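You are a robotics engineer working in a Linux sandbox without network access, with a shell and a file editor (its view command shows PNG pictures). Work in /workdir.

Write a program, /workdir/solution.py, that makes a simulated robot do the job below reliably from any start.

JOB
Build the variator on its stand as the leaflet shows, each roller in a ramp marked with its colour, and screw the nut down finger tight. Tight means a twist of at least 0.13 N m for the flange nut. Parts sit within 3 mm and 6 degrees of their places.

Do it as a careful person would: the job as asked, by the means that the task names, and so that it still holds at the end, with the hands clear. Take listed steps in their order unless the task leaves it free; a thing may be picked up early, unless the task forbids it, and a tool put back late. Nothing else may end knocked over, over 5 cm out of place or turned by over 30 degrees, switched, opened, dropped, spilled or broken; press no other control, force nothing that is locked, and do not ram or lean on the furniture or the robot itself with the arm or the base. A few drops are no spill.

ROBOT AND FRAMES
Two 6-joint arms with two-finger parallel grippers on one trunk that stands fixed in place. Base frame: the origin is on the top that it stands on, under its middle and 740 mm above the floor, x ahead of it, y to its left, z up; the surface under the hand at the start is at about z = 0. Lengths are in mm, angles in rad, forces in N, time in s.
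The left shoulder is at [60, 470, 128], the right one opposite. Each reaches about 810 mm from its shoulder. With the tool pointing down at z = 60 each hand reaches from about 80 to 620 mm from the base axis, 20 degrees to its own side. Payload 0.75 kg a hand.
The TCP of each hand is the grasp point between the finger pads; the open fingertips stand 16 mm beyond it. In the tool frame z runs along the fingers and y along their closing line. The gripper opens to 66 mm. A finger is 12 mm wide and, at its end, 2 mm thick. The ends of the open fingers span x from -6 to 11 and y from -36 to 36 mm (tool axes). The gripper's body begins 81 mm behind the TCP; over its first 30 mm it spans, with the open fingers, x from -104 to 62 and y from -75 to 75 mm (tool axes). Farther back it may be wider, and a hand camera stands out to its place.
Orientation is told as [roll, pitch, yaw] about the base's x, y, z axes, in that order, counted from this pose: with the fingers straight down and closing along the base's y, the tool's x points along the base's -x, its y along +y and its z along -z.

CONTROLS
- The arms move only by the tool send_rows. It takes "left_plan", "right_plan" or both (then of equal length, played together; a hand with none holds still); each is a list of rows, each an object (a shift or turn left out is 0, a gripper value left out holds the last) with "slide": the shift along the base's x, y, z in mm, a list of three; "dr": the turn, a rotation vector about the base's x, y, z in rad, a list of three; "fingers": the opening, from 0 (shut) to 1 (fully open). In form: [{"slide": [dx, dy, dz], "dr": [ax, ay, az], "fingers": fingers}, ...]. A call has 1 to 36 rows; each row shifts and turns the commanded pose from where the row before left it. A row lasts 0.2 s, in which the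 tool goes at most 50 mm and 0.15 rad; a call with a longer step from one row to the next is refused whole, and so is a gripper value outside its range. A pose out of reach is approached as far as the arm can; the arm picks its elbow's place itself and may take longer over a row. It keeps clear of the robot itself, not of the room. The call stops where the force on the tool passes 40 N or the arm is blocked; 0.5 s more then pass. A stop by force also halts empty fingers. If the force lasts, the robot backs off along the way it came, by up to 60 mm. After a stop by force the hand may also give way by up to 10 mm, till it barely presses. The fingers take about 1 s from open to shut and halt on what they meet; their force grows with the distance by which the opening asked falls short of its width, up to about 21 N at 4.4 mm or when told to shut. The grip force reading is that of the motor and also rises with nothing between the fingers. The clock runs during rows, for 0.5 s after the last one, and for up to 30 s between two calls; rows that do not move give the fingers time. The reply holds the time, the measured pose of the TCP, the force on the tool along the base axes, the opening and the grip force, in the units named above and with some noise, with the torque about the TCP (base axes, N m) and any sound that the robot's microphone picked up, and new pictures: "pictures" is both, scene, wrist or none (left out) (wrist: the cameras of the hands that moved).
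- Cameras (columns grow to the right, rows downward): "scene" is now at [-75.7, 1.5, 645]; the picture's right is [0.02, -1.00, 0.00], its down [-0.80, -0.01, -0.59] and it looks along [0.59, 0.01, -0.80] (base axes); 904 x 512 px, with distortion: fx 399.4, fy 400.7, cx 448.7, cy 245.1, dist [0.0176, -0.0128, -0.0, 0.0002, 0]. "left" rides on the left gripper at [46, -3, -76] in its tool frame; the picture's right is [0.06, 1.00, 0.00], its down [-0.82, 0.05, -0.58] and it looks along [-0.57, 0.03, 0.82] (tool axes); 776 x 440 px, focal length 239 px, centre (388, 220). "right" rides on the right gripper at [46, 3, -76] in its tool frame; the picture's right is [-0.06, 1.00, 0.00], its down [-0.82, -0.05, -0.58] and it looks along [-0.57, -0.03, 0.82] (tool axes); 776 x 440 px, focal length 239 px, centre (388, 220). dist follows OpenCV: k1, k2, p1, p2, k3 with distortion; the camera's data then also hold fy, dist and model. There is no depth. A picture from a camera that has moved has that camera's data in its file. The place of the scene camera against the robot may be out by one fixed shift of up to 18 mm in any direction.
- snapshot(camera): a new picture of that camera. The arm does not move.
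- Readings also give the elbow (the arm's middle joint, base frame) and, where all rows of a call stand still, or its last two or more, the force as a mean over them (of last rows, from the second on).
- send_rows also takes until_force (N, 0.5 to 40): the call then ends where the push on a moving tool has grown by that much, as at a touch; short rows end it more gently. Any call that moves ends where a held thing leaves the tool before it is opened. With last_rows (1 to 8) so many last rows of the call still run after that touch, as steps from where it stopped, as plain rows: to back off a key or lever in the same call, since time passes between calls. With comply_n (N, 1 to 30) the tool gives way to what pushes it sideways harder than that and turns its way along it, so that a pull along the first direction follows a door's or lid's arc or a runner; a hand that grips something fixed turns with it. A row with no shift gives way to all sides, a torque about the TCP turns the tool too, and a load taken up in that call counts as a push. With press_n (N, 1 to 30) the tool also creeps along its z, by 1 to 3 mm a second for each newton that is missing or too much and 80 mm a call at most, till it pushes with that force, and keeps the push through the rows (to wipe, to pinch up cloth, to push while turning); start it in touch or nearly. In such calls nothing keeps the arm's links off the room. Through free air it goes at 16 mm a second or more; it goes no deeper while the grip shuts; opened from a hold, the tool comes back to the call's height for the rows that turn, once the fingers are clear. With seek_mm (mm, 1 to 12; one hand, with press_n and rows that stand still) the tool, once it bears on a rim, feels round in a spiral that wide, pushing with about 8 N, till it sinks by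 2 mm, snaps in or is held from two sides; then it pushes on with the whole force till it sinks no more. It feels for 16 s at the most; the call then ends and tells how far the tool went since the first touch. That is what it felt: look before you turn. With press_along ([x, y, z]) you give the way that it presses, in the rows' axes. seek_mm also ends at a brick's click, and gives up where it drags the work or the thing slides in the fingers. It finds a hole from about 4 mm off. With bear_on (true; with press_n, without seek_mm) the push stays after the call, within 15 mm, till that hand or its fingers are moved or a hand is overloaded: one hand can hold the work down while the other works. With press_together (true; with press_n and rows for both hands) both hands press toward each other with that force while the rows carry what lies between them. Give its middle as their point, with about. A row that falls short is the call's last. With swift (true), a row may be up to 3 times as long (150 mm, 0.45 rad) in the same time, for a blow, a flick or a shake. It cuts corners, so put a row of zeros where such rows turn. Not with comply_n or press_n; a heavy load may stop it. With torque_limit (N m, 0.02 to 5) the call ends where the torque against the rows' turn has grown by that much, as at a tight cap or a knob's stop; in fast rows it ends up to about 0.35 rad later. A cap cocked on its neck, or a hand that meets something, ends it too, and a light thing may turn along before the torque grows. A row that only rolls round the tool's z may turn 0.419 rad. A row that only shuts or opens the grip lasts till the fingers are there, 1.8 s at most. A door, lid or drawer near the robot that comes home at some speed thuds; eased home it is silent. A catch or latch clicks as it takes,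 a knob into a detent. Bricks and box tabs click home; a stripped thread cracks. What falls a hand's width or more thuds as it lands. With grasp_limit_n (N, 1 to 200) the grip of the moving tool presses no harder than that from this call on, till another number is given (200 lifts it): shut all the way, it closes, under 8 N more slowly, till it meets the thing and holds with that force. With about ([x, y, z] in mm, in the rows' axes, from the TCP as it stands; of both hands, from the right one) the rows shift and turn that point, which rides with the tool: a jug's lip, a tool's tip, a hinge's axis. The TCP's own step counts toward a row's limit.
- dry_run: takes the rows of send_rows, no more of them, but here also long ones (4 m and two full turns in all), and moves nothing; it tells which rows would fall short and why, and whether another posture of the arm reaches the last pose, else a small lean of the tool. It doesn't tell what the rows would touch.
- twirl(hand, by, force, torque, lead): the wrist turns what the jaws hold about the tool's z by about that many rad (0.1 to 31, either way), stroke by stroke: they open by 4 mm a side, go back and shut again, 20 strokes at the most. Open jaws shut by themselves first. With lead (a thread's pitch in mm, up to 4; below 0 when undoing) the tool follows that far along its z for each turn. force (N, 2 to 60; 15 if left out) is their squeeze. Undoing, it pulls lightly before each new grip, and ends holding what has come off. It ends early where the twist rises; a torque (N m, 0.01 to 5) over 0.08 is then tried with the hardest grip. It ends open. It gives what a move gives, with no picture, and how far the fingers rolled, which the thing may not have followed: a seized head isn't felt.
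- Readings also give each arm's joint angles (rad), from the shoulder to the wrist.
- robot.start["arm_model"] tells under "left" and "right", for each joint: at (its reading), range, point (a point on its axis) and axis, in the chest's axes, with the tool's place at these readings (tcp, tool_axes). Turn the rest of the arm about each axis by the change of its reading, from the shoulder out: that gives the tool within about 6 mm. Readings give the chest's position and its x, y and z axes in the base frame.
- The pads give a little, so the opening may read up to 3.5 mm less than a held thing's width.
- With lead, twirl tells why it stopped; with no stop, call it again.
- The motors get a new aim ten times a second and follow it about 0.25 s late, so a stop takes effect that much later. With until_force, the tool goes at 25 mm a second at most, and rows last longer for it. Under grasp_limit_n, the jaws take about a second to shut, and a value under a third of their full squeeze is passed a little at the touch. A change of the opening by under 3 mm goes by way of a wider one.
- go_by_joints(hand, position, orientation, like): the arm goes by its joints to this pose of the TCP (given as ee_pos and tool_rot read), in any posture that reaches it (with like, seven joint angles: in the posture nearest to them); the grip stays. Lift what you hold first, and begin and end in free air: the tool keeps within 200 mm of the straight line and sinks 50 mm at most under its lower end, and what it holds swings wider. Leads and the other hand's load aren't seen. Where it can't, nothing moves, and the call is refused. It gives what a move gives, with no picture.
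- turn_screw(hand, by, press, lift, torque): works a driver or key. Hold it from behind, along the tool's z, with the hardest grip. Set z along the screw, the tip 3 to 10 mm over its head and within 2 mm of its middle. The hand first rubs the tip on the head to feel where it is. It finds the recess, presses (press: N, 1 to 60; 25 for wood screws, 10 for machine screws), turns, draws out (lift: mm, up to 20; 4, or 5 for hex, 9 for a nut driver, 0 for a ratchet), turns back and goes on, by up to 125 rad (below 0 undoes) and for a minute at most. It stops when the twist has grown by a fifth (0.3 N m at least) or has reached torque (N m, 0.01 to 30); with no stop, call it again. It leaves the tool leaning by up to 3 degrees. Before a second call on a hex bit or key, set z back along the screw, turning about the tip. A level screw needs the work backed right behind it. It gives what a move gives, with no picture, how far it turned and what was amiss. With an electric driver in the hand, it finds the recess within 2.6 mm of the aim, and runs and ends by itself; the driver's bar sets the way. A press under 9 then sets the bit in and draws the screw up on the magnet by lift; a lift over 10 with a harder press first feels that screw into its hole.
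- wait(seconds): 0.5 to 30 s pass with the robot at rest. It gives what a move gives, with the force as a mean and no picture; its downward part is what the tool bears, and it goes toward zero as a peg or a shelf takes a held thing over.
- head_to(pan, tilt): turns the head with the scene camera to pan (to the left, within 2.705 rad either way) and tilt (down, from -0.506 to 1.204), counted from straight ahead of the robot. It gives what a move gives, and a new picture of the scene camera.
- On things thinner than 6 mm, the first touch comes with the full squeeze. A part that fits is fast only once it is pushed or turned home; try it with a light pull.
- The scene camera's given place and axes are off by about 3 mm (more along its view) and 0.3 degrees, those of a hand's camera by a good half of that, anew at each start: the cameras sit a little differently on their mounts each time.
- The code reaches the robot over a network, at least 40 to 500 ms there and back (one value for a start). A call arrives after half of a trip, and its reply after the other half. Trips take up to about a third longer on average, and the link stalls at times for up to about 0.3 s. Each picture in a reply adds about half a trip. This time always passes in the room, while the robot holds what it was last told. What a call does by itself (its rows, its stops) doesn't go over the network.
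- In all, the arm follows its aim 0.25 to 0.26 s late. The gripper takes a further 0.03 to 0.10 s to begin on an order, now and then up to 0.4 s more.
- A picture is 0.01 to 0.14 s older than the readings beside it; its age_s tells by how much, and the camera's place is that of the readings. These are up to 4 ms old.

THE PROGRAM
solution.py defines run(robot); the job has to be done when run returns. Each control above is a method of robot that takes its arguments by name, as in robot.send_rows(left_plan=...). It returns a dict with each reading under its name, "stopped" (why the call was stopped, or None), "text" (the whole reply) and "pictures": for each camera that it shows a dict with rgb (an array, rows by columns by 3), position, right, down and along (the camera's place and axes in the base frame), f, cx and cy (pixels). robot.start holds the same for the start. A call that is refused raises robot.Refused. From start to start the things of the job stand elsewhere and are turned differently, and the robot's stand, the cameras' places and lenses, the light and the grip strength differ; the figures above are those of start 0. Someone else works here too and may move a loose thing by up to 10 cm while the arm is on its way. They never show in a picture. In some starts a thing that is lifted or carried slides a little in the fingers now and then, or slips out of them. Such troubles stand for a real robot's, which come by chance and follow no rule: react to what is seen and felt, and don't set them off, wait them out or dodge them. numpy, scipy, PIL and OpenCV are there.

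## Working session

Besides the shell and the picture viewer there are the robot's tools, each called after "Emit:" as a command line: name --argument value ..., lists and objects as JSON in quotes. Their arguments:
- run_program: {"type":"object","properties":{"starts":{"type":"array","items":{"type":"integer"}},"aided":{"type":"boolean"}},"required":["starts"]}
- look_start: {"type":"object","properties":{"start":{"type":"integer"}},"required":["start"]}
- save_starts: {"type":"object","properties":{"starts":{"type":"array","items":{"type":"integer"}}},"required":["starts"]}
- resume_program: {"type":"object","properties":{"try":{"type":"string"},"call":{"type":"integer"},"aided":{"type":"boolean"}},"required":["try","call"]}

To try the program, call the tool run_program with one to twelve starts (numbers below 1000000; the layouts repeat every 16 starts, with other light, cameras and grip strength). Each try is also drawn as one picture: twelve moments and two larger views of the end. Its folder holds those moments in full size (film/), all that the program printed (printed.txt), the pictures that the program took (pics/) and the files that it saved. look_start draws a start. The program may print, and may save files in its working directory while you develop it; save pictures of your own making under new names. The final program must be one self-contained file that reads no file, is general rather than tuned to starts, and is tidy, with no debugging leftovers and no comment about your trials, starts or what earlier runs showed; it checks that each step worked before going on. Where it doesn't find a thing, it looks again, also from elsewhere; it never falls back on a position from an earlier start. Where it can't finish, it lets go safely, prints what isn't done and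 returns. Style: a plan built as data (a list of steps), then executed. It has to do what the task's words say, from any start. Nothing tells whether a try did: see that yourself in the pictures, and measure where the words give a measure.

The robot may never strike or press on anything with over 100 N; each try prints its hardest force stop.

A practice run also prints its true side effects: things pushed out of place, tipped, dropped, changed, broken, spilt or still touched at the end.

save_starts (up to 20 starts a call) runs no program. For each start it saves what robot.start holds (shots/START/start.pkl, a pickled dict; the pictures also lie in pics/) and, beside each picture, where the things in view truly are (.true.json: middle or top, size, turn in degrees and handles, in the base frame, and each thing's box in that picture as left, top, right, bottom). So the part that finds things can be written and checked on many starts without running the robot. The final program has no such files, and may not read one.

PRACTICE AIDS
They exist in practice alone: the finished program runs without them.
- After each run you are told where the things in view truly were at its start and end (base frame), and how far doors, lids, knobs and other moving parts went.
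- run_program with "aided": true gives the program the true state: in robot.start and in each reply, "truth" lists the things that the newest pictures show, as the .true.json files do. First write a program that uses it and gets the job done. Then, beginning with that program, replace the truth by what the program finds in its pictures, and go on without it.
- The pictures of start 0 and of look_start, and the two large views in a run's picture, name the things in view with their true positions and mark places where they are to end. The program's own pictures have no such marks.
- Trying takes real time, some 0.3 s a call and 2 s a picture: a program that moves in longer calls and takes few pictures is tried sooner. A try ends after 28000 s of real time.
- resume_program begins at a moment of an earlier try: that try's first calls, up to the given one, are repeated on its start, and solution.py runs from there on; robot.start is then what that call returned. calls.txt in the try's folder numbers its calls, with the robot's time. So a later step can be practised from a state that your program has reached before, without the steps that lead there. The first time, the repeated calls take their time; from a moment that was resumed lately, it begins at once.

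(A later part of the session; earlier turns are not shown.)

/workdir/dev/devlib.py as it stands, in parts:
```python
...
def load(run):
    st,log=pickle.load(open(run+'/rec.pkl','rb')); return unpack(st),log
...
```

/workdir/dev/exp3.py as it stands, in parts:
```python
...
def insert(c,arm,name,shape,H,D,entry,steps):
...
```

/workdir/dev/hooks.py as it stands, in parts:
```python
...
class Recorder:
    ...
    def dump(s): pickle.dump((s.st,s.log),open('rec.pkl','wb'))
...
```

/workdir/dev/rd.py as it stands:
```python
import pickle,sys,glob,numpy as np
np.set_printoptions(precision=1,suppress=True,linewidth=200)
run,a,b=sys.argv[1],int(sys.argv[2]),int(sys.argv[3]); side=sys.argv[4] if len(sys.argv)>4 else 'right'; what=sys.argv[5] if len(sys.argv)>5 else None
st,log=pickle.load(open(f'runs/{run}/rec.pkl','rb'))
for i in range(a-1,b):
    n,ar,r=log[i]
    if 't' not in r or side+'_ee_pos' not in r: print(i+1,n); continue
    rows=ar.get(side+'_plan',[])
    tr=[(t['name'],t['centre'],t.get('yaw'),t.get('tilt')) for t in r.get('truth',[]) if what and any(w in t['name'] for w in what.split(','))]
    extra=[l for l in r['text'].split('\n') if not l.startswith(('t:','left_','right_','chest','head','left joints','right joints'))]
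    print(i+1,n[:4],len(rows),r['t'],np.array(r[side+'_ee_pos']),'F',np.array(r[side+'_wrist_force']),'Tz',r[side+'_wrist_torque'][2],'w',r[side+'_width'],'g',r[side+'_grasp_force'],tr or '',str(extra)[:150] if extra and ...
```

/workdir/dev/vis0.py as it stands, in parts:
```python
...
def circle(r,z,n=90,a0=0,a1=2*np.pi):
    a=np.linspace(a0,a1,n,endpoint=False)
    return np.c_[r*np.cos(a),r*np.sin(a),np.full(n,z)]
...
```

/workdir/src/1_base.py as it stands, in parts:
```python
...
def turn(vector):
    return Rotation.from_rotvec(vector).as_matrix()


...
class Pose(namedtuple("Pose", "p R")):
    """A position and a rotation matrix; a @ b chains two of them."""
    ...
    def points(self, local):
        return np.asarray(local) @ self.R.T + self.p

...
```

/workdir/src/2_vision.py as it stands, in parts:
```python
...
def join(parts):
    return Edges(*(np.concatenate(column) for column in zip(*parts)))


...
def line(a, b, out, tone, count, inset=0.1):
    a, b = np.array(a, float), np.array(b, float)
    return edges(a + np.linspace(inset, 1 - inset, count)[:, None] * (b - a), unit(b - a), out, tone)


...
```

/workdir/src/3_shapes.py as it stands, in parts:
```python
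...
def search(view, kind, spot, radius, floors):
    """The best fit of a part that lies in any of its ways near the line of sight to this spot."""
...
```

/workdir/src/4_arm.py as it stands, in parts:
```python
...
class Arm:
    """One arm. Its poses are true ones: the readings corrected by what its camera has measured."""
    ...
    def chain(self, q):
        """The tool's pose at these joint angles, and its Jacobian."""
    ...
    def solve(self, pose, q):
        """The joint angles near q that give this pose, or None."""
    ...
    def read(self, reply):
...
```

```bash
cd /workdir; cat > dev/picks.py <<'E'
import glob,re,sys
pat=sys.argv[1]; what=sys.argv[2]
for f in sorted(glob.glob(f'runs/{pat}/out.txt')):
    L=open(f).read().split('\n')
    for i,l in enumerate(L):
        m=re.search(r'pick (\w+) ('+what+r') \[.*?\]<t(\d+) y(-?\d+)> \[.*?\]<t(\d+) y(-?\d+)>',l)
        if not m: continue
        out=[]
        for k in L[i+1:i+16]:
            if 'set_fingers' in k:
                if out: break
                out.append(k.split('->')[1].strip())
            elif out and 'FAILED' in k: out.append('FAILED'); break
            elif out and re.search(r'#\d+ (pulley|plate|sleeve|nut|red roller|green roller) fit\[ *-?\d\.',k): out.append(re.search(r'fit(.*?) n',k).group(1))
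            elif out and ('lower' in k or 'inspect' in k): break
        print(f.split('/')[1],m.group(1),'rel',(int(m.group(4))-int(m.group(6)))%360,'lean',m.group(5),' | '.join(out))
E
python dev/picks.py '01[89]*' pulley; python dev/picks.py '01[89]*' 'ramp plate';  python dev/picks.py '01[89]*' 'sleeve'
```

```text
018_start12 left rel 150 lean 0 0 w 31.3 | [ 3.9 -0.  35.9]<t0 y-150> sh0.78 | [ 3.9  0.  35.9]<t0 y-150> sh0.81
018_start12 right rel 345 lean 0 0 w 31.1 | [ 3.5 -0.1 35.1]<t0 y15> sh0.87 | [ 3.5 -0.1 35.1]<t0 y15> sh0.88
018_start2 left rel 105 lean 1 0 w 31.5 | [ 3.9  0.2 35.5]<t0 y-105> sh0.87 | [ 3.9  0.2 35.5]<t0 y-105> sh0.81
018_start2 right rel 300 lean 0 0 w 30.9 | [ 2.6 -0.  36.4]<t0 y60> sh0.79 | [ 2.6 -0.1 36.4]<t0 y60> sh0.79
018_start3 left rel 120 lean 0 0 w 31.5 | [ 4.7 -0.  36.2]<t0 y-120> sh0.85 | [ 4.3 -0.  42. ]<t1 y-117> sh0.71
019_start11 right rel 300 lean 0 0 w 31.8 | [ 4.  -0.  36.2]<t0 y60> sh0.77 | [ 4.  -0.  36.2]<t0 y60> sh0.79
019_start13 right rel 330 lean 3 0 w 31.5 | [ 3.8 -0.  36. ]<t0 y30> sh0.77 | [ 3.8 -0.1 36.1]<t0 y30> sh0.80
019_start14 right rel 15 lean 0 0 w 31.4 | [ 2.9  0.  36.4]<t0 y-15> sh0.86 | [ 2.9  0.  36.4]<t0 y-15> sh0.86
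019_start21 left rel 165 lean 0 
019_start21 left rel 150 lean 0 0 w 31.1 | [ 3.8  0.  37. ]<t0 y-150> sh0.84 | [ 3.8  0.  36.9]<t0 y-150> sh0.83
019_start21 right rel 345 lean 0 0 w 31.2 | [ 4.5 -0.  35.6]<t0 y15> sh0.86 | [ 4.5 -0.1 35.6]<t0 y15> sh0.89
019_start25 left rel 75 lean 0 0 w 31.1 | [ 3.4  0.1 35.6]<t0 y-75> sh0.81 | [ 3.5  0.  35.6]<t0 y-75> sh0.80
019_start25 right rel 30 lean 0 0 w 31.9 | [ 4.   0.  36.3]<t0 y-30> sh0.89 | [ 4.1  0.  36.3]<t0 y-30> sh0.86
019_start3 left rel 120 lean 0 0 w 31.6 | [ 3.6  0.1 35.9]<t0 y-120> sh0.78 | [ 3.6  0.1 35.9]<t0 y-120> sh0.85
019_start3 right rel 315 lean 0 0 w 31.1 | [ 3.7 -0.1 35.6]<t0 y45> sh0.76 | [ 3.6 -0.1 35.6]<t0 y45> sh0.76
019_start7 left rel 60 lean 0 0 w 30.8 | [ 2.9  0.1 35.3]<t0 y-60> sh0.78 | [ 3.   0.  35.2]<t0 y-60> sh0.82
019_start7 right rel 15 lean 0 0 w 31.4 | FAILED
019_start7 right rel 15 lean 0 0 w 31.4 | FAILED
019_start7 right rel 15 lean 0 0 w 31.4 | [ 4.  -0.1 35.3]<t0 y-15> sh0.86 | [ 3.   0.2 37.2]<t2 y-15> sh0.21 | [ 4.1 -0.1 40.8]<t0 y-13> sh0.84
019_start11 right rel 0 lean 0 0 w 27.0 | [ 3.3  0.  30. ]<t0 y0> sh0.77 | [ 3.3  0.  30. ]<t0 y0> sh0.87
019_start13 right rel 45 lean 7 0 w 27.4 | [ 3.3 -0.  30.1]<t0 y-45> sh0.54 | [ 3.3  0.  30. ]<t0 y-46> sh0.57
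019_start13 right rel 300 lean 1 0 w 26.8 | [ 3.7  0.1 29.7]<t0 y60> sh0.92 | [ 3.7  0.1 29.8]<t0 y60> sh0.78
019_start14 right rel 315 lean 0 0 w 26.8 | [ 3.8  0.  31. ]<t0 y45> sh0.87 | [ 3.8 -0.  31.2]<t0 y45> sh0.87
019_start21 right rel 0 lean 0 0 w 27.0 | [ 4.  0. 31.]<t0 y-0> sh0.72 | [ 4.1  0.  30.8]<t0 y-0> sh0.77
019_start25 right rel 15 lean 0 0 w 27.8 | FAILED
019_start25 right rel 0 lean 0 0 w 26.9 | [ 3.4 -0.  30.5]<t0 y0> sh0.85 | [ 3.4  0.  30.5]<t0 y0> sh0.75
019_start3 right rel 45 lean 1 0 w 27.4 | [ 4.5 -0.1 29.9]<t0 y-45> sh0.79 | [ 4.6 -0.  29.7]<t0 y-45> sh0.78
019_start7 right rel 30 lean 0 0 w 26.9 | [ 3.6 -0.2 30.1]<t0 y-30> sh0.86 | [ 3.6 -0.1 29.9]<t0 y-30> sh0.74
018_start12 left rel 45 lean 10 0 w 23.3 | [ 9.2  0.1 40.2]<t10 y-45> sh0.92 | [ 9.3  0.1 40.2]<t10 y-45> sh0.93
018_start12 right rel 285 lean 0 0 w 23.2 | [ 2.9  0.1 39. ]<t0 y75> sh0.89 | [ 2.9  0.2 38.9]<t0 y75> sh0.95
018_start2 right rel 315 lean 0 0 w 23.2 | [ 4.   0.1 37.7]<t0 y45> sh0.88 | [ 4.1 -0.  37.7]<t0 y45> sh0.96
018_start3 right rel 285 lean 0 0 w 22.9 | [ 3.7 -0.1 38.1]<t0 y75> sh0.87 | [ 3.8 -0.1 38.1]<t0 y75> sh0.98
018_start7 right rel 0 lean 30 0 w 22.9
019_start11 left rel 45 lean 0 0 w 22.8 | [ 3.6  0.  39. ]<t1 y-45> sh0.93 | [ 3.6  0.1 39.2]<t0 y-45> sh0.77
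019_start11 right rel 285 lean 0 0 w 22.9 | [ 3.9  0.1 39.3]<t0 y75> sh0.88 | [ 4.2  0.1 39.1]<t0 y75> sh0.98
019_start13 left rel 30 lean 1 0 w 23.5 | [ 2.9  0.  36.8]<t0 y-30> sh0.87 | [ 3.1  0.1 37.2]<t0 y-30> sh0.84
019_start13 right rel 285 lean 1 0 w 22.6 | [ 4.   0.  38.8]<t0 y75> sh0.93 | [ 4.2  0.1 38.8]<t0 y75> sh0.91
019_start14 left rel 45 lean 0 0 w 23.3 | [ 3.4  0.  38.5]<t0 y-45> sh0.91 | [ 3.6  0.1 38.7]<t0 y-45> sh0.89
019_start14 right rel 285 lean 0 0 w 22.6 | [ 3.6 -0.  38.4]<t1 y75> sh0.92 | [ 3.9 -0.1 38.2]<t1 y75> sh0.96
019_start21 left rel 45 lean 1 0 w 22.8 | [ 3.1  0.1 37.6]<t0 y-45> sh0.86 | [ 3.2  0.1 37.5]<t0 y-45> sh0.89
019_start21 right rel 285 lean 0 0 w 22.8 | [ 3.3 -0.  39.6]<t1 y75> sh0.88 | [ 3.7 -0.1 39.5]<t0 y75> sh0.91
019_start25 left rel 75 lean 1 0 w 23.0 | [ 4.  -0.1 38.3]<t1 y-75> sh0.86 | [ 4.  -0.  38.4]<t0 y-75> sh0.93
019_start25 right rel 285 lean 1 0 w 23.2 | [ 4.1  0.  38.7]<t0 y75> sh0.95 | [ 4.3  0.1 38.5]<t0 y75> sh0.93
019_start3 right rel 285 lean 0 0 w 22.9 | [ 3.1 -0.1 37.6]<t0 y75> sh0.89 | [ 3.3 -0.  37.6]<t0 y75> sh0.96
019_start7 right rel 0 lean 30 0 w 22.9
019_start7 right rel 285 lean 0 0 w 22.9 | [ 3.4  0.  38.3]<t0 y75> sh0.95 | [ 3.5  0.  38.1]<t0 y75> sh0.95
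```

```bash
cd /workdir; awk '$2>=120 && $2<=140' runs/019_start11/out.txt | cut -c1-200; python dev/rd.py 019_start11 126 138 right ; awk '$2>=112 && $2<=175' runs/019_start3/out.txt | cut -c1-200;  python dev/rd.py 019_start3 120 130 right
```

```text
 238 121      #43 red roller fit[ 290.9 -329.1   18.9]<t90 y90> sh0.95 n42 d [-0.4  0.2  0.4]
 240 123      #44 red roller fit[ 290.5 -329.    18.7]<t90 y90> sh0.86 n44 d [-0.4  0.1 -0.2]
 242 124      set_fingers ->  0 w 12.8
 244 125      #45 red roller fit[ 3.9 -6.5 18.7]<t90 y90> sh0.95 n22 d [ 0.1  0.1 -0.2]
 251 126    #46 red roller fit[ 3.7 -6.4 18.7]<t90 y90> sh0.83 n23 d [-0.1  0.1  0.1]
 251 126    #47 pulley fit[285.4 -63.3  33.6]<t0 y29> sh0.80 n253 d [-0.3  0.9  0.1]
 260 132    lower [263.4 -42.6  49.9]<t90 y-121>
 262 134      #48 red roller fit[ 3.4 -6.5 18.4]<t90 y90> sh0.50 n22 d [-0.4 -0.  -0.3]
 262 134      feel_in [263.4 -42.6  49.9]<t90 y-121> 9.97
126 send 30 251.1 [266.2 -45.2  87.6] F [4.8 8.5 1.5] Tz 0.03 w 12.8 g 26.0  
127 send 4 252.8 [265.5 -45.5  80.8] F [ 1.6  1.4 -0.7] Tz -0.01 w 12.8 g 25.8  
128 send 4 254.3 [263.9 -45.9  79.6] F [ 1.4  2.6 -3.8] Tz -0.04 w 12.8 g 26.2  
129 send 4 255.8 [264.7 -45.4  85. ] F [ 5.6 10.2  1.9] Tz 0.02 w 12.8 g 26.1  
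130 send 4 257.3 [266.9 -43.7  86.4] F [ 3.8  6.3 -0.2] Tz -0.03 w 12.8 g 25.6  
131 send 4 258.8 [262.8 -47.3  84.7] F [-3.6 -6.4 -1.5] Tz -0.04 w 12.8 g 25.5  
132 send 4 260.3 [266.  -43.9  85.3] F [5.5 9.  1.7] Tz 0.0 w 12.8 g 25.6  
133 send 6 262.2 [265.6 -44.3  81.7] F [1.1 5.6 6.3] Tz 0.0 w 12.9 g 25.8  
134 snapshot
135 send 7 264.7 [265.9 -44.3  81.8] F [-2.1 -3.   2.8] Tz 0.01 w 12.9 g 26.1  
136 send 7 266.8 [266.6 -43.7  82.1] F [-1.1  0.5  3.2] Tz 0.0 w 12.9 g 26.0  
137 send 7 268.9 [266.4 -43.4  81.7] F [5.4 9.9 7.3] Tz 0.02 w 12.9 g 25.9  
138 send 7 271.0 [265.5 -44.1  81.5] F [3.4 9.3 7.5] Tz 0.02 w 12.9 g 26.3  
 261 112      #43 red roller fit[ 235.6 -260.7   19.9]<t90 y90> sh0.98 n42 d [ 0.2 -0.3  1.1]
 265 115      #44 red roller fit[ 235.4 -261.4   20. ]<t90 y90> sh0.91 n44 d [-0.2 -0.8  0.1]
 267 116      set_fingers ->  0 w 13.1
 270 117      #45 red roller fit[ 3.5 -6.7 19.4]<t90 y90> sh0.91 n22 d [ 0.2 -0.1 -0.1]
 277 118    #46 red roller fit[ 3.5 -6.7 19.3]<t90 y90> sh0.91 n22 d [-0.   0.1 -0.1]
 277 118    #47 pulley fit[284.4 -57.5  33.5]<t0 y30> sh0.81 n255 d [-0.  -1.2 -0.3]
 288 124    lower [262.  -37.   49.9]<t90 y-120>
 290 126      #48 red roller fit[ 3.5 -6.6 19.4]<t90 y90> sh0.27 n22 d [-0.   0.   0.1]
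 290 126      #49 red roller fit[ 3.3 -6.1 19.8]<t90 y90> sh0.35 n23 d [-0.3  0.5  3.5]
 290 126      feel_in [262.  -37.   49.9]<t90 y-120> 9.61
 295 128    lower ->  gap 0.1 
 298 130    set_fingers ->  22 w 22.0
 300 131  is_laid red roller 2
 302 132    #50 pulley fit[283.6 -57.3  33.5]<t0 y29> sh0.85 n338 d [-0.8  0.2 -0.1]
 302 132    #51 red roller fit[263.5 -37.2  49.9]<t90 y-122> sh0.69 n42 d [0.1 0.2 0. ]
 302 132  is_laid -> True 
 302 132  lay_roller red roller 4
 302 132    inspect red roller [ 285.3 -315.3   18.6]
 307 133      #52 red roller fit[ 290.6 -321.7   18.7]<t90 y88> sh0.86 n44 d [ 5.3 -6.3  0.1]
 307 133    inspect -> (right [ 290.6 -321.7   18.7]<t90 y88>) 
 307 133    pick right red roller [ 290.6 -321.7   18.7]<t90 y88> [ 294.3 -315.1   37.4]<t0 y-2>
 313 135      #53 red roller fit[ 290.7 -322.2   20.1]<t90 y90> sh0.93 n42 d [ 0.1 -0.5  1.4]
 315 137      #54 red roller fit[ 290.7 -322.2   20.1]<t90 y90> sh0.86 n44 d [-0.  -0.1 -0. ]
 317 138      set_fingers ->  0 w 12.9
 319 139      #55 red roller fit[ 4.  -6.5 18.3]<t90 y90> sh0.91 n23 d [ 0.1  0.2 -0.1]
 325 140    #56 red roller fit[ 4.6 -6.5 18.8]<t90 y90> sh0.58 n24 d [ 0.6 -0.   0.4]
 325 140    #57 pulley fit[284.2 -56.9  33.7]<t0 y29> sh0.56 n163 d [0.6 0.4 0.3]
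 335 146    lower [290.3 -86.5  50.1]<t90 y179>
 339 149      #58 red roller fit[ 4.7 -6.5 18.9]<t90 y90> sh0.65 n23 d [ 0.1 -0.   0.1]
 339 149      feel_in [290.3 -86.5  50.1]<t90 y179> 2.69
 389 170        FAILED the red roller does not go in
 389 170      FAILED the red roller does not go in
 392 171    #59 red roller fit[ 4.4 -6.5 19.1]<t90 y90> sh0.83 n24 d [-0.3  0.   0.3]
 392 171    #60 pulley fit[284.7 -56.   33.8]<t0 y29> sh0.58 n171 d [0.5 0.9 0. ]
 397 174    lower [291.  -85.6  50.2]<t90 y179>
120 send 4 281.1 [265.  -40.5  78.3] F [-1.4 -2.6 -2.9] Tz 0.02 w 13.1 g 31.1  
121 send 4 282.9 [265.4 -37.7  81.5] F [3.7 9.5 1.4] Tz -0.05 w 13.1 g 30.6  
122 send 4 284.7 [266.3 -40.6  79.2] F [ 5.2 11.   1.5] Tz -0.05 w 13.1 g 30.9  
123 send 4 286.6 [264.4 -39.7  79.5] F [ 1.6  2.5 -1.2] Tz -0.02 w 13.1 g 30.8  
124 send 4 288.3 [265.1 -39.9  80. ] F [-1.1 -1.5 -3.9] Tz 0.01 w 13.1 g 30.6  
125 send 6 290.4 [265.2 -39.1  76.8] F [-3.1 -3.3  0.3] Tz -0.03 w 13.1 g 31.1  
126 snapshot
127 send 7 293.5 [266.2 -40.5  72.4] F [-2.  -1.9 -3.1] Tz 0.01 w 13.1 g 31.1  
128 send 6 295.7 [266.4 -39.8  67.3] F [ 5.1 11.   6.5] Tz -0.05 w 13.1 g 30.8  
129 send 1 296.8 [266.5 -39.9  67.4] F [1.5 3.7 0.3] Tz -0.01 w 13.1 g 31.5  
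130 send 1 298.2 [266.4 -40.   67.5] F [2.  5.5 1. ] Tz 0.05 w 22.0 g 0.1  
```

```bash
cd /workdir; python dev/rd.py 019_start13 239 262 right plate,stand | cut -c1-220; cat dev/fv.py; python dev/fv.py 019_start13 89 91 92 103
```

```text
239 send 25 510.4 [291.1 -61.7 118.4] F [ -6.4 -10.8  -5.7] Tz -0.08 w 27.4 g 26.4 [('ramp plate', [293.0, -61.0, 95.0], 156.0, 1), ('variator stand', [295.0, -60.0, 49.0], -90.0, 0)] 
240 send 4 512.4 [293.3 -59.2 116.4] F [1.1 1.2 0.3] Tz 0.08 w 27.4 g 26.6 [('ramp plate', [296.0, -58.0, 93.0], 156.0, 0), ('variator stand', [295.0, -60.0, 49.0], -90.0, 0)] 
241 send 4 514.0 [292.8 -60.  115.6] F [ 0.9  2.  -0.7] Tz 0.03 w 27.4 g 27.1 [('ramp plate', [295.0, -59.0, 93.0], 156.0, 0), ('variator stand', [295.0, -60.0, 49.0], -90.0, 0)] 
242 send 4 515.7 [293.3 -60.1 117.1] F [ 0.2 -0.7 -1.7] Tz 0.04 w 27.4 g 26.9 [('ramp plate', [296.0, -59.0, 94.0], 156.0, 0), ('variator stand', [295.0, -60.0, 49.0], -90.0, 0)] 
243 send 4 517.4 [292.2 -60.3 114. ] F [-0.8 -0.9 -3.6] Tz -0.03 w 27.4 g 27.1 [('ramp plate', [295.0, -60.0, 91.0], 156.0, 0), ('variator stand', [295.0, -60.0, 49.0], -90.0, 0)] 
244 send 4 519.1 [292.7 -61.4 114.6] F [-0.9 -1.1 -3.8] Tz 0.02 w 27.4 g 27.2 [('ramp plate', [295.0, -61.0, 92.0], 156.0, 1), ('variator stand', [295.0, -60.0, 49.0], -90.0, 0)] 
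245 send 4 521.0 [293.6 -61.2 116.2] F [ 0.3  1.1 -2.9] Tz 0.0 w 27.4 g 27.1 [('ramp plate', [296.0, -61.0, 93.0], 156.0, 1), ('variator stand', [295.0, -60.0, 49.0], -90.0, 0)] 
246 send 5 522.8 [293.8 -59.9 110.7] F [3.7 5.8 0.5] Tz 0.04 w 27.4 g 26.8 [('ramp plate', [296.0, -59.0, 88.0], 156.0, 0), ('variator stand', [295.0, -60.0, 49.0], -90.0, 0)] 
247 send 6 524.9 [293.3 -59.6 105.7] F [-0.5 -1.5 -3.4] Tz -0.05 w 27.4 g 27.0 [('ramp plate', [296.0, -59.0, 83.0], 156.0, 0), ('variator stand', [295.0, -60.0, 49.0], -90.0, 0)] 
248 send 6 527.0 [293.8 -61.1  99.6] F [ 2.8  4.4 -0.7] Tz 0.0 w 27.4 g 26.8 [('ramp plate', [296.0, -60.0, 77.0], 156.0, 0), ('variator stand', [295.0, -60.0, 49.0], -90.0, 0)] 
249 send 6 529.1 [293.5 -59.2  96.5] F [-1.9 -4.1 -1.9] Tz -0.01 w 27.4 g 26.5 [('ramp plate', [296.0, -59.0, 73.0], 156.0, 1), ('variator stand', [295.0, -60.0, 49.0], -90.0, 0)] 
250 snapshot
251 send 7 531.9 [293.6 -59.2  96.9] F [-4.  -4.3 -0.5] Tz -0.01 w 27.4 g 27.4 [('ramp plate', [296.0, -59.0, 74.0], 158.0, 1), ('variator stand', [295.0, -60.0, 49.0], -90.0, 0)] 
252 send 7 534.2 [293.9 -59.2  96.5] F [-0.8 -0.2  0.8] Tz -0.03 w 27.2 g 27.6 [('ramp plate', [296.0, -59.0, 73.0], 156.0, 1), ('variator stand', [295.0, -60.0, 49.0], -90.0, 0)] 
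253 send 7 536.5 [293.8 -59.2  96.4] F [2.4 1.5 1.8] Tz -0.03 w 27.2 g 26.9 [('ramp plate', [296.0, -59.0, 73.0], 156.0, 1), ('variator stand', [295.0, -60.0, 49.0], -90.0, 0)] 
254 send 7 538.8 [293.5 -59.2  96.4] F [3.4 6.  2.7] Tz 0.0 w 27.2 g 27.4 [('ramp plate', [296.0, -59.0, 73.0], 159.0, 1), ('variator stand', [295.0, -60.0, 49.0], -90.0, 0)] 
255 send 7 541.0 [293.9 -59.6  96.1] F [5.  7.5 4. ] Tz -0.01 w 27.2 g 26.8 [('ramp plate', [296.0, -59.0, 73.0], 157.0, 0), ('variator stand', [295.0, -59.0, 49.0], -90.0, 0)] 
256 send 7 543.3 [293.4 -59.7  95.7] F [-0.7 -0.7  0.3] Tz -0.02 w 27.2 g 27.1 [('ramp plate', [296.0, -59.0, 73.0], 157.0, 0), ('variator stand', [295.0, -59.0, 49.0], -90.0, 0)] 
257 send 6 545.4 [293.3 -59.6  95.8] F [-0.8 -1.6  0.6] Tz -0.05 w 27.2 g 26.4 [('ramp plate', [296.0, -59.0, 73.0], 159.0, 0), ('variator stand', [295.0, -59.0, 49.0], -90.0, 0)] 
258 send 7 547.7 [293.2 -59.6  95.8] F [-2.5 -2.  -2.6] Tz -0.05 w 27.2 g 27.0 [('ramp plate', [296.0, -59.0, 73.0], 162.0, 0), ('variator stand', [295.0, -59.0, 49.0], -90.0, 0)] 
259 send 6 549.8 [293.8 -59.8  95.7] F [ -6.1 -11.3  -2.1] Tz -0.01 w 27.2 g 27.4 [('ramp plate', [296.0, -59.0, 73.0], 157.0, 0), ('variator stand', [295.0, -59.0, 49.0], -90.0, 0)] 
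260 send 6 551.9 [293.6 -59.6  95.7] F [-3.9 -9.7 -4.1] Tz -0.02 w 27.2 g 27.1 [('ramp plate', [296.0, -59.0, 73.0], 157.0, 0), ('variator stand', [295.0, -59.0, 49.0], -90.0, 0)] 
261 send 7 554.1 [292.7 -59.1  96. ] F [ 2.2  1.2 -1.2] Tz 0.04 w 27.2 g 26.9 [('ramp plate', [295.0, -59.0, 73.0], 163.0, 0), ('variator stand', [295.0, -59.0, 49.0], -90.0, 0)] 
262 send 7 556.4 [294.  -60.2  95.9] F [6.4 9.3 3.4] Tz 0.08 w 27.2 g 26.6 [('ramp plate', [296.0, -60.0, 73.0], 157.0, 0), ('variator stand', [295.0, -59.0, 49.0], -90.0, 0)] 
# view recorded fits: python dev/fv.py run idx...
import sys; sys.path.insert(0,'dev')
from devlib import *
def fits(run): return pickle.load(open(glob.glob('/workdir/runs/'+run+'*')[0]+'/fits.pkl','rb'))
def get(F,i):
    n,nm,pic,cam,clear,pose,share=F[i]
    v=View({**pic,'rgb':cv2.imread(pic['rgb'])[...,::-1]},Pose(*cam)); v.clear=cv2.imdecode(clear,0).astype(np.float32)/255
    K={k.name:k.shape for k in(SLEEVE,PULLEY,PLATE,NUT,*ROLLERS)}
    return v,K.get(nm) or globals().get(nm),Pose(*pose),share,nm
if __name__=='__main__':
    ims=[]
    for a in sys.argv[1:]:
        if '_' in a: F=fits(a); continue
        v,sh,P,share,nm=get(F,int(a.rstrip('f')))
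        ims.append(overlay(v,[(sh,P)],size=int(os.environ.get('S',300)),box=(0,0,776,440) if a.endswith('f') else None,text='%s %s %.2f'%(a,nm,share)))
    save(ims,int(os.environ.get('C',5)))
```

```bash
cd /workdir; cat dev/devlib.py | head -30; cat > dev/jd.py <<'E'
# reconstruct joint orders from recorded rows -> v/jd.pkl
import sys; sys.path.insert(0,'dev')
from devlib import *
import types
def series(run,side='right'):
    st,log=pickle.load(open(f'runs/{run}/rec.pkl','rb'))
    cell=types.SimpleNamespace(robot=types.SimpleNamespace(start=st))
    arm=Arm(cell,side); order=arm.order.copy(); cmd=arm.chain(order)[0]; out=[]; t=0
    for i,(n,a,r) in enumerate(log):
        if 'right_ee_pos' not in r: continue
        q0=arm.q.copy(); arm.read(r); O=[order]
        for row in a.get(side+'_plan',[]):
            cmd=Pose(cmd.p+np.array(row.get('slide',[0,0,0])),turn(np.array(row.get('dr',[0,0,0.])))@cmd.R)
            o=arm.solve(cmd,order); order=order if o is None else o; O.append(order)
        out.append(dict(n=i+1,q0=q0,q1=arm.q.copy(),O=np.array(O),dt=r['t']-t,stopped=r.get('stopped'),w=arm.width,F=r[side+'_wrist_force'],fingers=any('fingers' in x for x in a.get(side+'_plan',[])))); t=r['t']
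        if r.get('stopped'): order=arm.q.copy(); cmd=arm.chain(order)[0]
    return out
if __name__=='__main__':
    D={r:series(r) for r in sys.argv[1:]}
    pickle.dump(D,open('v/jd.pkl','wb'))
E
python dev/jd.py 019_start3 019_start7 019_start11 019_start13 019_start14 019_start21 019_start25; python - <<'E'
import pickle,numpy as np
np.set_printoptions(precision=1,suppress=True,linewidth=220)
D=pickle.load(open('/workdir/v/jd.pkl','rb'))
for c in D['019_start11']:
    if 118<=c['n']<=133:
        O=c['O']; print(c['n'],len(O)-1,'%.1f'%c['dt'],'prev',(O[0]-c['q0'])*1e3,'peak',(O[max(len(O)-2,0)]-c['q0'])*1e3,'moved',(c['q1']-c['q0'])*1e3,'lag',(O[max(len(O)-2,0)]-c['q1'])*1e3)
E
```

```text
import sys,glob,pickle,os,json
ns={}
SRC=sorted(glob.glob('/workdir/src/*.py'))
for f in SRC: exec(compile(open(f).read(),f,'exec'),globals())
np.set_printoptions(precision=2,suppress=True,linewidth=200)
def overlay(view,items,k=3,box=None,size=None,text=None,mask=True):
    im=np.clip(view.rgb,0,255)
    if mask: im=im*(0.6+0.4*view.clear[...,None])+(1-view.clear[...,None])*[0,0,40]
    im=np.clip(im,0,255).astype(np.uint8)
    px=[outline(view,s,p)[1] for s,p in items]
    if box is None:
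        a=np.vstack(px); a=a[(a[:,0]>0)&(a[:,0]<im.shape[1])&(a[:,1]>0)&(a[:,1]<im.shape[0])]
        if len(a)==0: a=np.array([[0,0],[im.shape[1],im.shape[0]]])
        c=(a.min(0)+a.max(0))/2; h=max((a.max(0)-a.min(0)).max()/2+12,30); box=(int(c[0]-h),int(c[1]-h),int(c[0]+h),int(c[1]+h))
    x0,y0,x1,y1=box
    if size: k=size/(x1-x0)
    M=np.array([[k,0,(0.5-x0)*k-.5],[0,k,(0.5-y0)*k-.5]])
    im=cv2.warpAffine(im,M,(int((x1-x0)*k),int((y1-y0)*k)),flags=cv2.INTER_CUBIC)
    for n,p in enumerate(px):
        for u in p@M[:,:2].T+M[:,2]:
            if np.all(abs(u)<1e4): cv2.circle(im,(int(u[0]*16),int(u[1]*16)),20,[(255,0,255),(0,255,255),(255,255,0),(0,0,255)][n%4],-1,cv2.LINE_AA,4)
    if text: cv2.putText(im,text,(4,16),0,0.5,(0,0,0),3); cv2.putText(im,text,(4,16),0,0.5,(255,255,255),1)
    return im
def save(ims,cols,name='/workdir/v/a.png'):
    h=max(i.shape[0] for i in ims); w=max(i.shape[1] for i in ims)
    W=np.zeros((h*((len(ims)+cols-1)//cols),w*cols,3),np.uint8)
    for n,i in enumerate(ims): W[(n//cols)*h:(n//cols)*h+i.shape[0],(n%cols)*w:(n%cols)*w+i.shape[1]]=i
    cv2.imwrite(name,W[...,::-1])
def read_pose(r,h): return Pose(np.array(r[h+'_ee_pos']),Rotation.from_euler('xyz',r[h+'_tool_rot']).as_matrix()@TOOL_DOWN)
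def bundle(mk,par,free,views,poses,slack,iters=(3,2,2,2),verbose=True):
118 4 1.5 prev [ -0.2 -14.2 -19.5  -0.2  10.6  -0.2] peak [  7.8 -51.7 -33.    3.2  52.2   7.7] moved [  5.2 -17.2 -12.6   2.2  42.    6.2] lag [  2.6 -34.4 -20.5   1.   10.1   1.5]
119 13 3.5 prev [  0.1 -17.7 -11.8  -0.7   5.2  -0.9] peak [-461.8 -672.   949.7   -2.7 -283.5 -504.4] moved [-461.  -689.2  945.9    0.5 -270.8 -510.2] lag [ -0.8  17.3   3.8  -3.2 -12.8   5.8]
120 9 2.9 prev [ 2.3 -2.4 -3.6 -1.7 -8.1  3.1] peak [ -10.8  104.4   51.    -5.3 -140.3  581.2] moved [  -9.9   83.8   52.6   -7.8 -125.4  577.2] lag [ -0.9  20.6  -1.6   2.5 -14.9   4. ]
121 5 1.7 prev [  1.2  -2.4 -12.    4.5  -6.1   0. ] peak [  3.5  56.5  19.1   8.9 -74.2  -4.1] moved [  2.4  39.4  16.6   5.  -60.5  -0.1] lag [  1.1  17.1   2.5   3.9 -13.7  -4.1]
122 6 2.0 prev [-0.9 -7.3 -6.8  2.4 -3.7 -0.4] peak [  0.6  45.5  26.8   1.9 -65.7 -10.4] moved [ -0.5  27.2  26.4  -1.4 -53.  -12.2] lag [  1.   18.4   0.4   3.3 -12.7   1.8]
124 1 1.6 prev [-0.4 -5.2 -9.9  4.9 -2.8 -2.2] peak [-0.4 -5.2 -9.9  4.9 -2.8 -2.2] moved [ 0.9 -1.1  0.4 -1.4 -1.1  3.8] lag [ -1.3  -4.2 -10.4   6.3  -1.7  -5.9]
125 6 1.8 prev [ -1.3  -4.2 -10.4   6.3  -1.7  -5.9] peak [ -0.3 -79.  -51.8   4.   88.5  -4.9] moved [ -1.2 -65.1 -35.    2.7  84.5  -5.3] lag [  0.9 -13.9 -16.8   1.3   4.    0.4]
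126 30 6.9 prev [ 0.9  9.9 -7.   1.3 -5.5  3.7] peak [  567.7   550.1  -841.1     8.    319.  -2037.9] moved [  560.1   550.9  -857.4    16.8   344.3 -2043.5] lag [  7.6  -0.8  16.3  -8.8 -25.3   5.6]
127 4 1.7 prev [  6.2 -20.    7.1 -10.3 -16.4   7.4] peak [ 14.3 -32.9  41.2 -19.5 -57.6  12.4] moved [  4.   -0.7  24.4  -6.8 -32.   -1.2] lag [ 10.3 -32.3  16.8 -12.7 -25.6  13.6]
128 4 1.5 prev [  7.  -19.1   3.1 -11.2 -14.3  12.4] peak [ 13.4 -41.6  19.2 -18.8 -27.4  20.2] moved [ 4.7 -2.   7.4 -5.  -5.1  7. ] lag [  8.7 -39.6  11.7 -13.8 -22.2  13.1]
129 4 1.5 prev [  4.3 -23.1  -2.8 -10.1 -11.    9.6] peak [ -0.4 -47.2 -18.5 -15.6   0.8  13.7] moved [-0.6 -8.9 -4.2 -1.1  4.1  3.2] lag [  0.3 -38.2 -14.3 -14.5  -3.3  10.5]
130 4 1.5 prev [  4.3 -19.1  -1.2 -10.2 -14.    6.8] peak [ -0.1 -19.1 -14.7 -15.4 -25.2   2.5] moved [-2.1  0.5 -5.7 -1.1 -4.5 -6.5] lag [  2.  -19.5  -9.  -14.3 -20.7   9. ]
131 4 1.5 prev [  6.2 -19.5   4.2  -9.7 -10.7  12. ] peak [ 10.8 -38.7  18.8  -9.7  -0.1  15.9] moved [ 4.6 -1.   7.6 -0.9 14.4  3.6] lag [  6.2 -37.7  11.2  -8.8 -14.5  12.3]
132 4 1.5 prev [  2.5 -18.5  -0.5  -8.8 -23.8  10.5] peak [ -2.    0.8 -12.8  -4.2 -36.2  12.6] moved [ -3.7   1.9  -5.3   2.2 -15.    1.8] lag [  1.7  -1.2  -7.5  -6.4 -21.2  10.8]
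133 6 1.9 prev [  4.5 -20.2   3.5 -11.1 -15.5   9. ] peak [  7.5   6.   28.7 -16.  -40.6   6.7] moved [  1.5  -1.8  15.5  -2.5 -19.3  -3.3] lag [  6.    7.8  13.2 -13.5 -21.3  10. ]
```

```bash
cd /workdir; cat > dev/jf.py <<'E'
import sys; sys.path.insert(0,'dev')
from devlib import *
import types
import matplotlib
E
python -c "import matplotlib" ; cat > dev/jf.py <<'E'
import sys; sys.path.insert(0,'dev')
from devlib import *
import types
D=pickle.load(open('v/jd.pkl','rb'))
st=pickle.load(open('runs/019_start3/rec.pkl','rb'))[0]
arm=Arm(types.SimpleNamespace(robot=types.SimpleNamespace(start=st)),'right')
def feats(q):
    tool,J=arm.chain(q)
    def lever(p): return (J[:3].T+np.cross(J[3:].T,p-tool.p))[:,2]/1000   # dz/dq
    wrist=tool.p-arm.hand_length*tool.axis
    return lever(tool.points([0,0,-110])),lever(tool.points([60,0,-110])),lever(wrist)
rows=[]
for run,S in D.items():
    for c in S:
        O=c['O']
        if len(O)<5 or c['stopped'] or c['fingers'] and len(O)<3: continue
        if np.abs(O[-2]-O[-3]).max()>1e-6: continue
        s=np.sign(O[-2]-O[-1]); v=O[-3]-O[-4]
        rows.append((run,c['n'],c['q1'],s,v,O[-2]-c['q1'],c['q1']-c['q0'],feats(c['q1']),len(O)-1,c['w']))
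pickle.dump(rows,open('v/jrows.pkl','wb'))
W=np.full((900,1500,3),255,np.uint8)
cols=[(255,0,0),(0,160,0),(0,0,255),(200,120,0),(200,0,200),(0,170,170),(0,0,0)]
for j in range(6):
    ox,oy=(j%3)*500,(j//3)*450
    R=[r for r in rows if r[3][j]!=0 and r[3][j]*r[6][j]>0.008]
    x=np.array([r[7][1][j] if j not in(0,5) else r[2][j] for r in R]); y=np.array([r[5][j] for r in R])*1e3
    lo,hi=x.min(),x.max(); sc=4 if j==1 else 6 if j in(2,4,3) else 12
    for t in range(-50,51,10):
        if abs(t*sc)<220: cv2.line(W,(ox,oy+225-t*sc),(ox+490,oy+225-t*sc),(200,200,200) if t else (90,90,90)); cv2.putText(W,str(t),(ox,oy+225-t*sc),0,.4,(0,0,0))
    cv2.putText(W,'j%d %.3f..%.3f'%(j,lo,hi),(ox+100,oy+15),0,.5,(0,0,0))
    for r,a,b in zip(R,x,y):
        p=(int(ox+30+(a-lo)/(hi-lo)*450),int(oy+225-np.clip(b*sc,-220,220)))
        cv2.circle(W,p,2,cols[list(D).index(r[0])],-1 if r[3][j]>0 else 1)
cv2.imwrite('v/a.png',W[...,::-1])
E
python dev/jf.py
```

```text
Traceback (most recent call last):
  File "<string>", line 1, in <module>
    import matplotlib
ModuleNotFoundError: No module named 'matplotlib'
```

View /workdir/v/a.png

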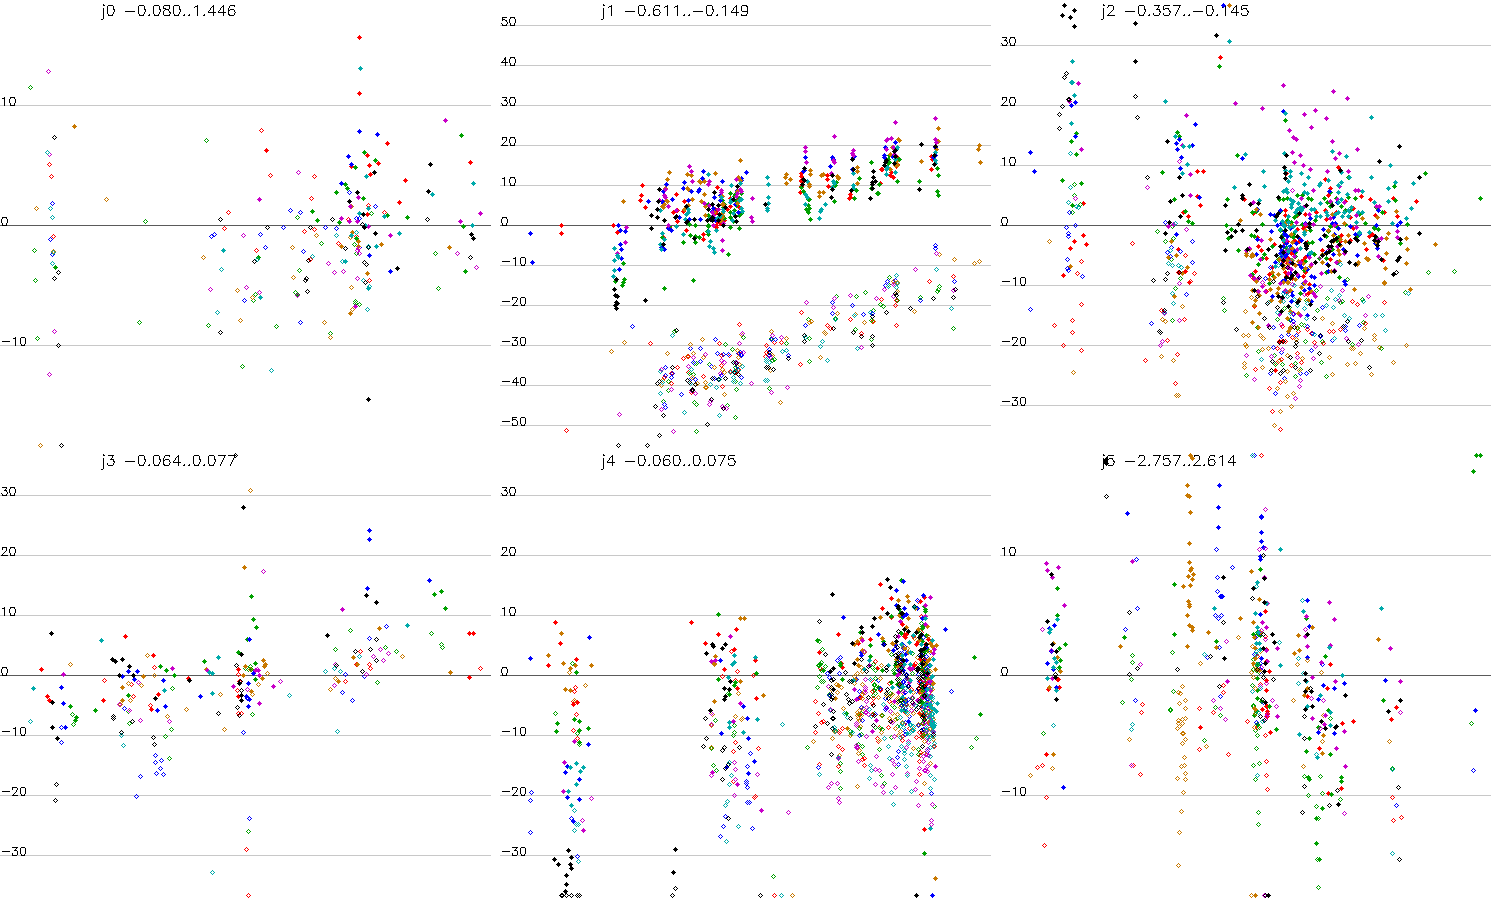

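```bash
cd /workdir; cat > dev/jt.py <<'E'
import pickle,numpy as np,cv2,sys
D=pickle.load(open('v/jd.pkl','rb')); S=D[sys.argv[1]]; a,b=int(sys.argv[2]),int(sys.argv[3])
S=[c for c in S if a<=c['n']<=b]
W=np.full((960,1500,3),255,np.uint8); dx=1450/len(S)
for j in range(6):
    oy=80+j*160; sc=2 if j==1 else 3
    for t in range(-20,21,10): cv2.line(W,(0,oy-t*sc),(1500,oy-t*sc),(210,210,210) if t else (90,90,90))
    cv2.putText(W,'j%d'%j,(0,oy),0,.5,(0,0,0)); prev=None
    for i,c in enumerate(S):
        O=c['O']; x=int(30+i*dx); mv=(c['q1']-c['q0'])[j]*1e3
        end=(O[-1]-c['q1'])[j]*1e3; pk=(O[max(len(O)-2,0)]-c['q1'])[j]*1e3
        col=(255,0,0) if mv>3 else (0,0,255) if mv<-3 else (120,120,120)
        cv2.circle(W,(x,int(oy-pk*sc)),3 if abs(mv)<50 else 5,col,-1); p=(x,int(oy-end*sc))
        if prev: cv2.line(W,prev,p,(0,170,0))
        prev=p
        if c['stopped']: cv2.line(W,(x,0),(x,960),(255,0,255))
        if j==0 and i%5==0: cv2.putText(W,str(c['n']),(x-8,12),0,.35,(0,0,0))
cv2.imwrite('v/a.png',W[...,::-1])
E
python dev/jt.py 019_start11 60 200
```

```text
(no output)
```

View /workdir/v/a.png

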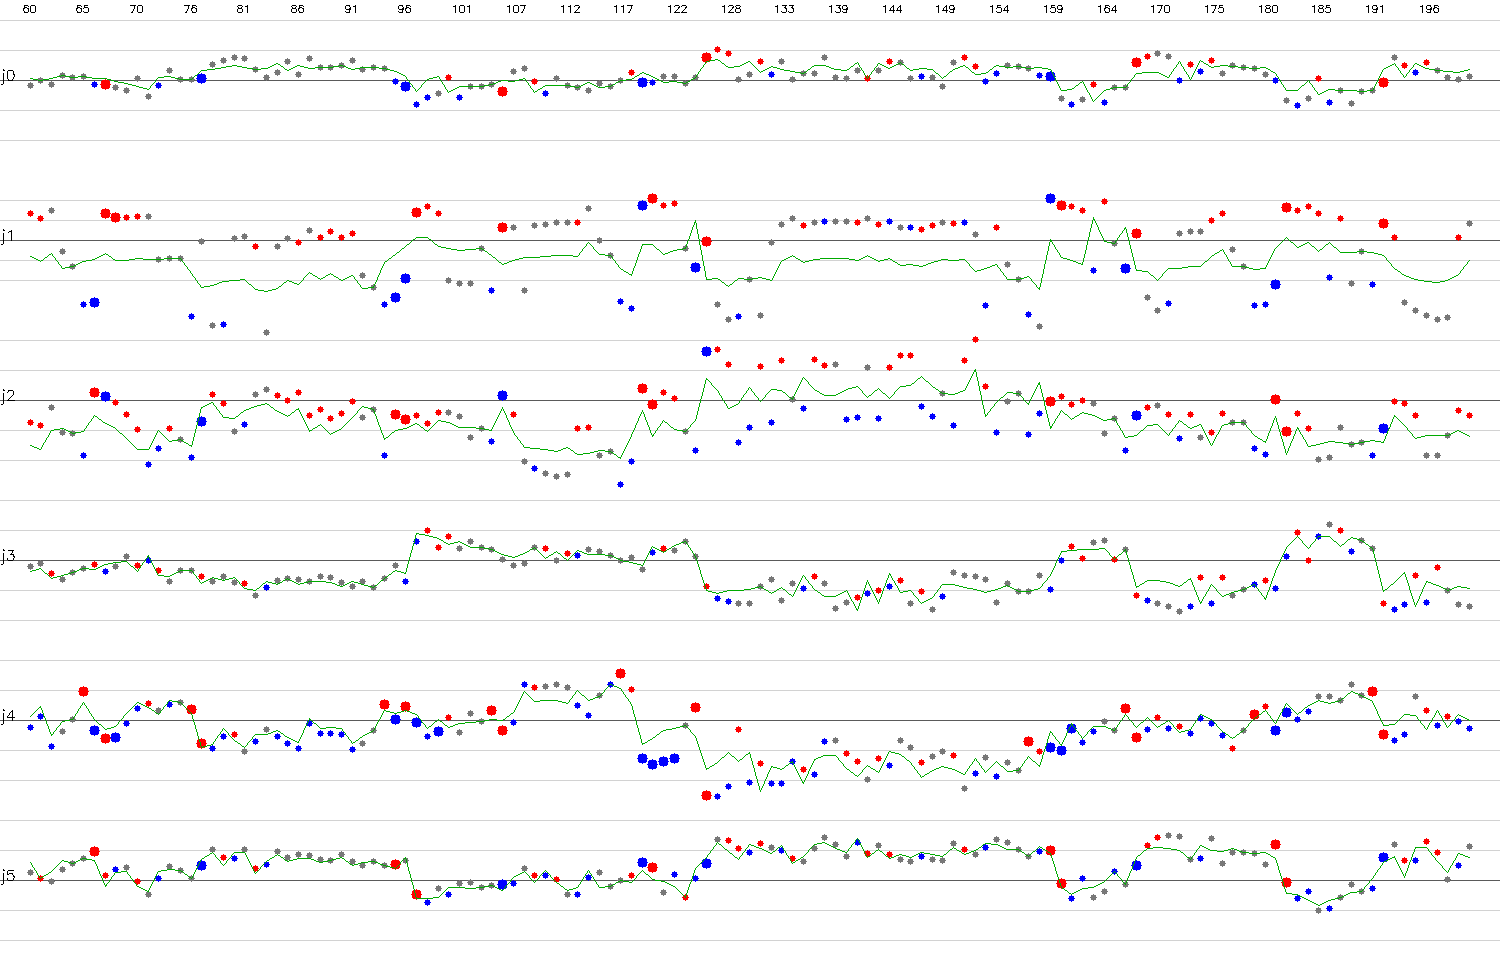

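```bash
cd /workdir; cat > dev/jf2.py <<'E'
import sys; sys.path.insert(0,'dev')
from devlib import *
import types
D=pickle.load(open('v/jd.pkl','rb'))
st=pickle.load(open('runs/019_start3/rec.pkl','rb'))[0]
arm=Arm(types.SimpleNamespace(robot=types.SimpleNamespace(start=st)),'right')
np.set_printoptions(precision=1,suppress=True,linewidth=220)
for run,S in D.items():
    A=[];y=[];J_=[]
    for c in S:
        if c['stopped']: break
        O=c['O']
        if len(O)<5 or np.abs(O[-2]-O[-3]).max()>1e-6: continue
        s=np.sign(O[-2]-O[-1]); q=c['q1']; tool,J=arm.chain(q); Ji=np.linalg.inv(J)
        lev=lambda p:(J[:3].T+np.cross(J[3:].T,p-tool.p))[:,2]/1000
        g=lev(tool.points([0,0,-110])); gc=lev(tool.points([60,0,-110]))-g
        for j in range(6):
            if s[j]*(c['q1']-c['q0'])[j]<0.003: continue
            e=np.eye(6)[j]
            A.append(np.r_[Ji[j,:3]*1e3,Ji[j,3:]@tool.R,Ji[j,3:],e*s[j],e[[1,2,4]]*g[j],e[[3,4]]*gc[j],e[1]*g[j]*s[j]]); y.append((O[-2]-q)[j]*1e3); J_.append(j)
    A=np.array(A);y=np.array(y);J_=np.array(J_)
    for name,cols in(('no offset',list(range(9,21))),('tool',[0,1,2,3,4,5]+list(range(9,21))),('tool+base',list(range(21)))):
        w=np.ones(len(y))
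        for _ in range(6):
            x=np.linalg.lstsq(np.r_[A[:,cols]*w[:,None],np.eye(len(cols))*0.01],np.r_[y*w,np.zeros(len(cols))],rcond=None)[0]; r=y-A[:,cols]@x; w=1/np.sqrt(1+(r/3)**2)
        print(run[4:],name,'mad',np.array([1.48*np.median(abs(r[J_==j])) for j in range(6)]),x if name=='tool' else '')
E
python dev/jf2.py
```

```text
start3 no offset mad [3.8 4.7 4.6 3.4 4.8 5.7] 
start3 tool mad [3.4 3.2 4.5 2.4 4.3 3.6] [   1.1    2.6   -2.3    2.3    2.2   -5.8    3.2   11.1    7.7    1.2    4.2    1.3   61.1   -1.8 -108.3   34.4  -43.1  -18.4]
start3 tool+base mad [3.4 3.1 4.5 2.4 4.3 3.6] 
start7 no offset mad [3.9 5.6 5.4 3.2 5.7 5.7] 
start7 tool mad [2.4 4.2 4.6 2.3 3.9 3.7] [  0.7  -0.   -2.5  -1.    7.8  -0.4   2.2  10.8   7.2   1.2   3.8   2.2  53.7  15.5  -7.3 -18.2 -34.4 -15.8]
start7 tool+base mad [2.3 4.2 4.6 2.2 3.9 3.6] 
start11 no offset mad [4.5 5.3 7.4 5.7 6.4 7.8] 
start11 tool mad [1.6 3.7 3.9 2.8 4.1 3.7] [  0.5  -0.   -3.7   5.4   9.3   2.6   2.7   8.9   8.2   2.8   4.2   1.7  48.6  29.8 -26.2   7.3  12.3 -24.5]
start11 tool+base mad [1.6 3.4 3.8 2.8 4.3 3.6] 
start13 no offset mad [4.5 4.6 5.  2.7 4.3 4.1] 
start13 tool mad [2.2 3.5 4.4 2.4 3.8 3.7] [  2.6   0.6  -2.    1.6   1.1   3.    2.2   8.7   7.9   1.2   4.1   3.   47.1  27.4 215.5  45.6  13.7 -25.8]
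start13 tool+base mad [2.1 3.5 4.2 2.  3.7 3.7] 
start14 no offset mad [3.  6.4 9.9 2.4 8.9 3.6] 
start14 tool mad [2.5 3.6 7.8 2.7 5.1 4.1] [  2.1   1.   -4.8   3.    8.    3.3   2.5  10.3   7.1   1.1   3.5   1.7  65.1  -0.6 261.1 -56.7 -90.  -24.3]
start14 tool+base mad [2.5 3.6 7.1 2.4 5.  4.4] 
start21 no offset mad [3.7 4.1 4.7 3.8 4.9 3.9] 
start21 tool mad [2.5 3.1 3.8 2.1 3.8 3.2] [  1.3  -0.3  -4.1   3.5   6.8   0.7   2.1   6.8   8.3   1.8   5.    1.5  59.1  11.7 -15.3 -39.7 -24.2 -29.9]
start21 tool+base mad [2.8 3.1 3.9 1.9 3.7 3.4] 
start25 no offset mad [3.7 4.8 4.4 2.2 4.9 5. ] 
start25 tool mad [1.6 2.6 3.3 2.  3.9 2.6] [  1.1  -0.1  -2.4   2.5   7.    1.4   1.1  14.    6.9   2.2   4.3   1.4  52.7  27.8   4.4   0.7  20.3 -14.6]
start25 tool+base mad [1.7 2.6 3.3 1.9 3.5 2.4] 
```

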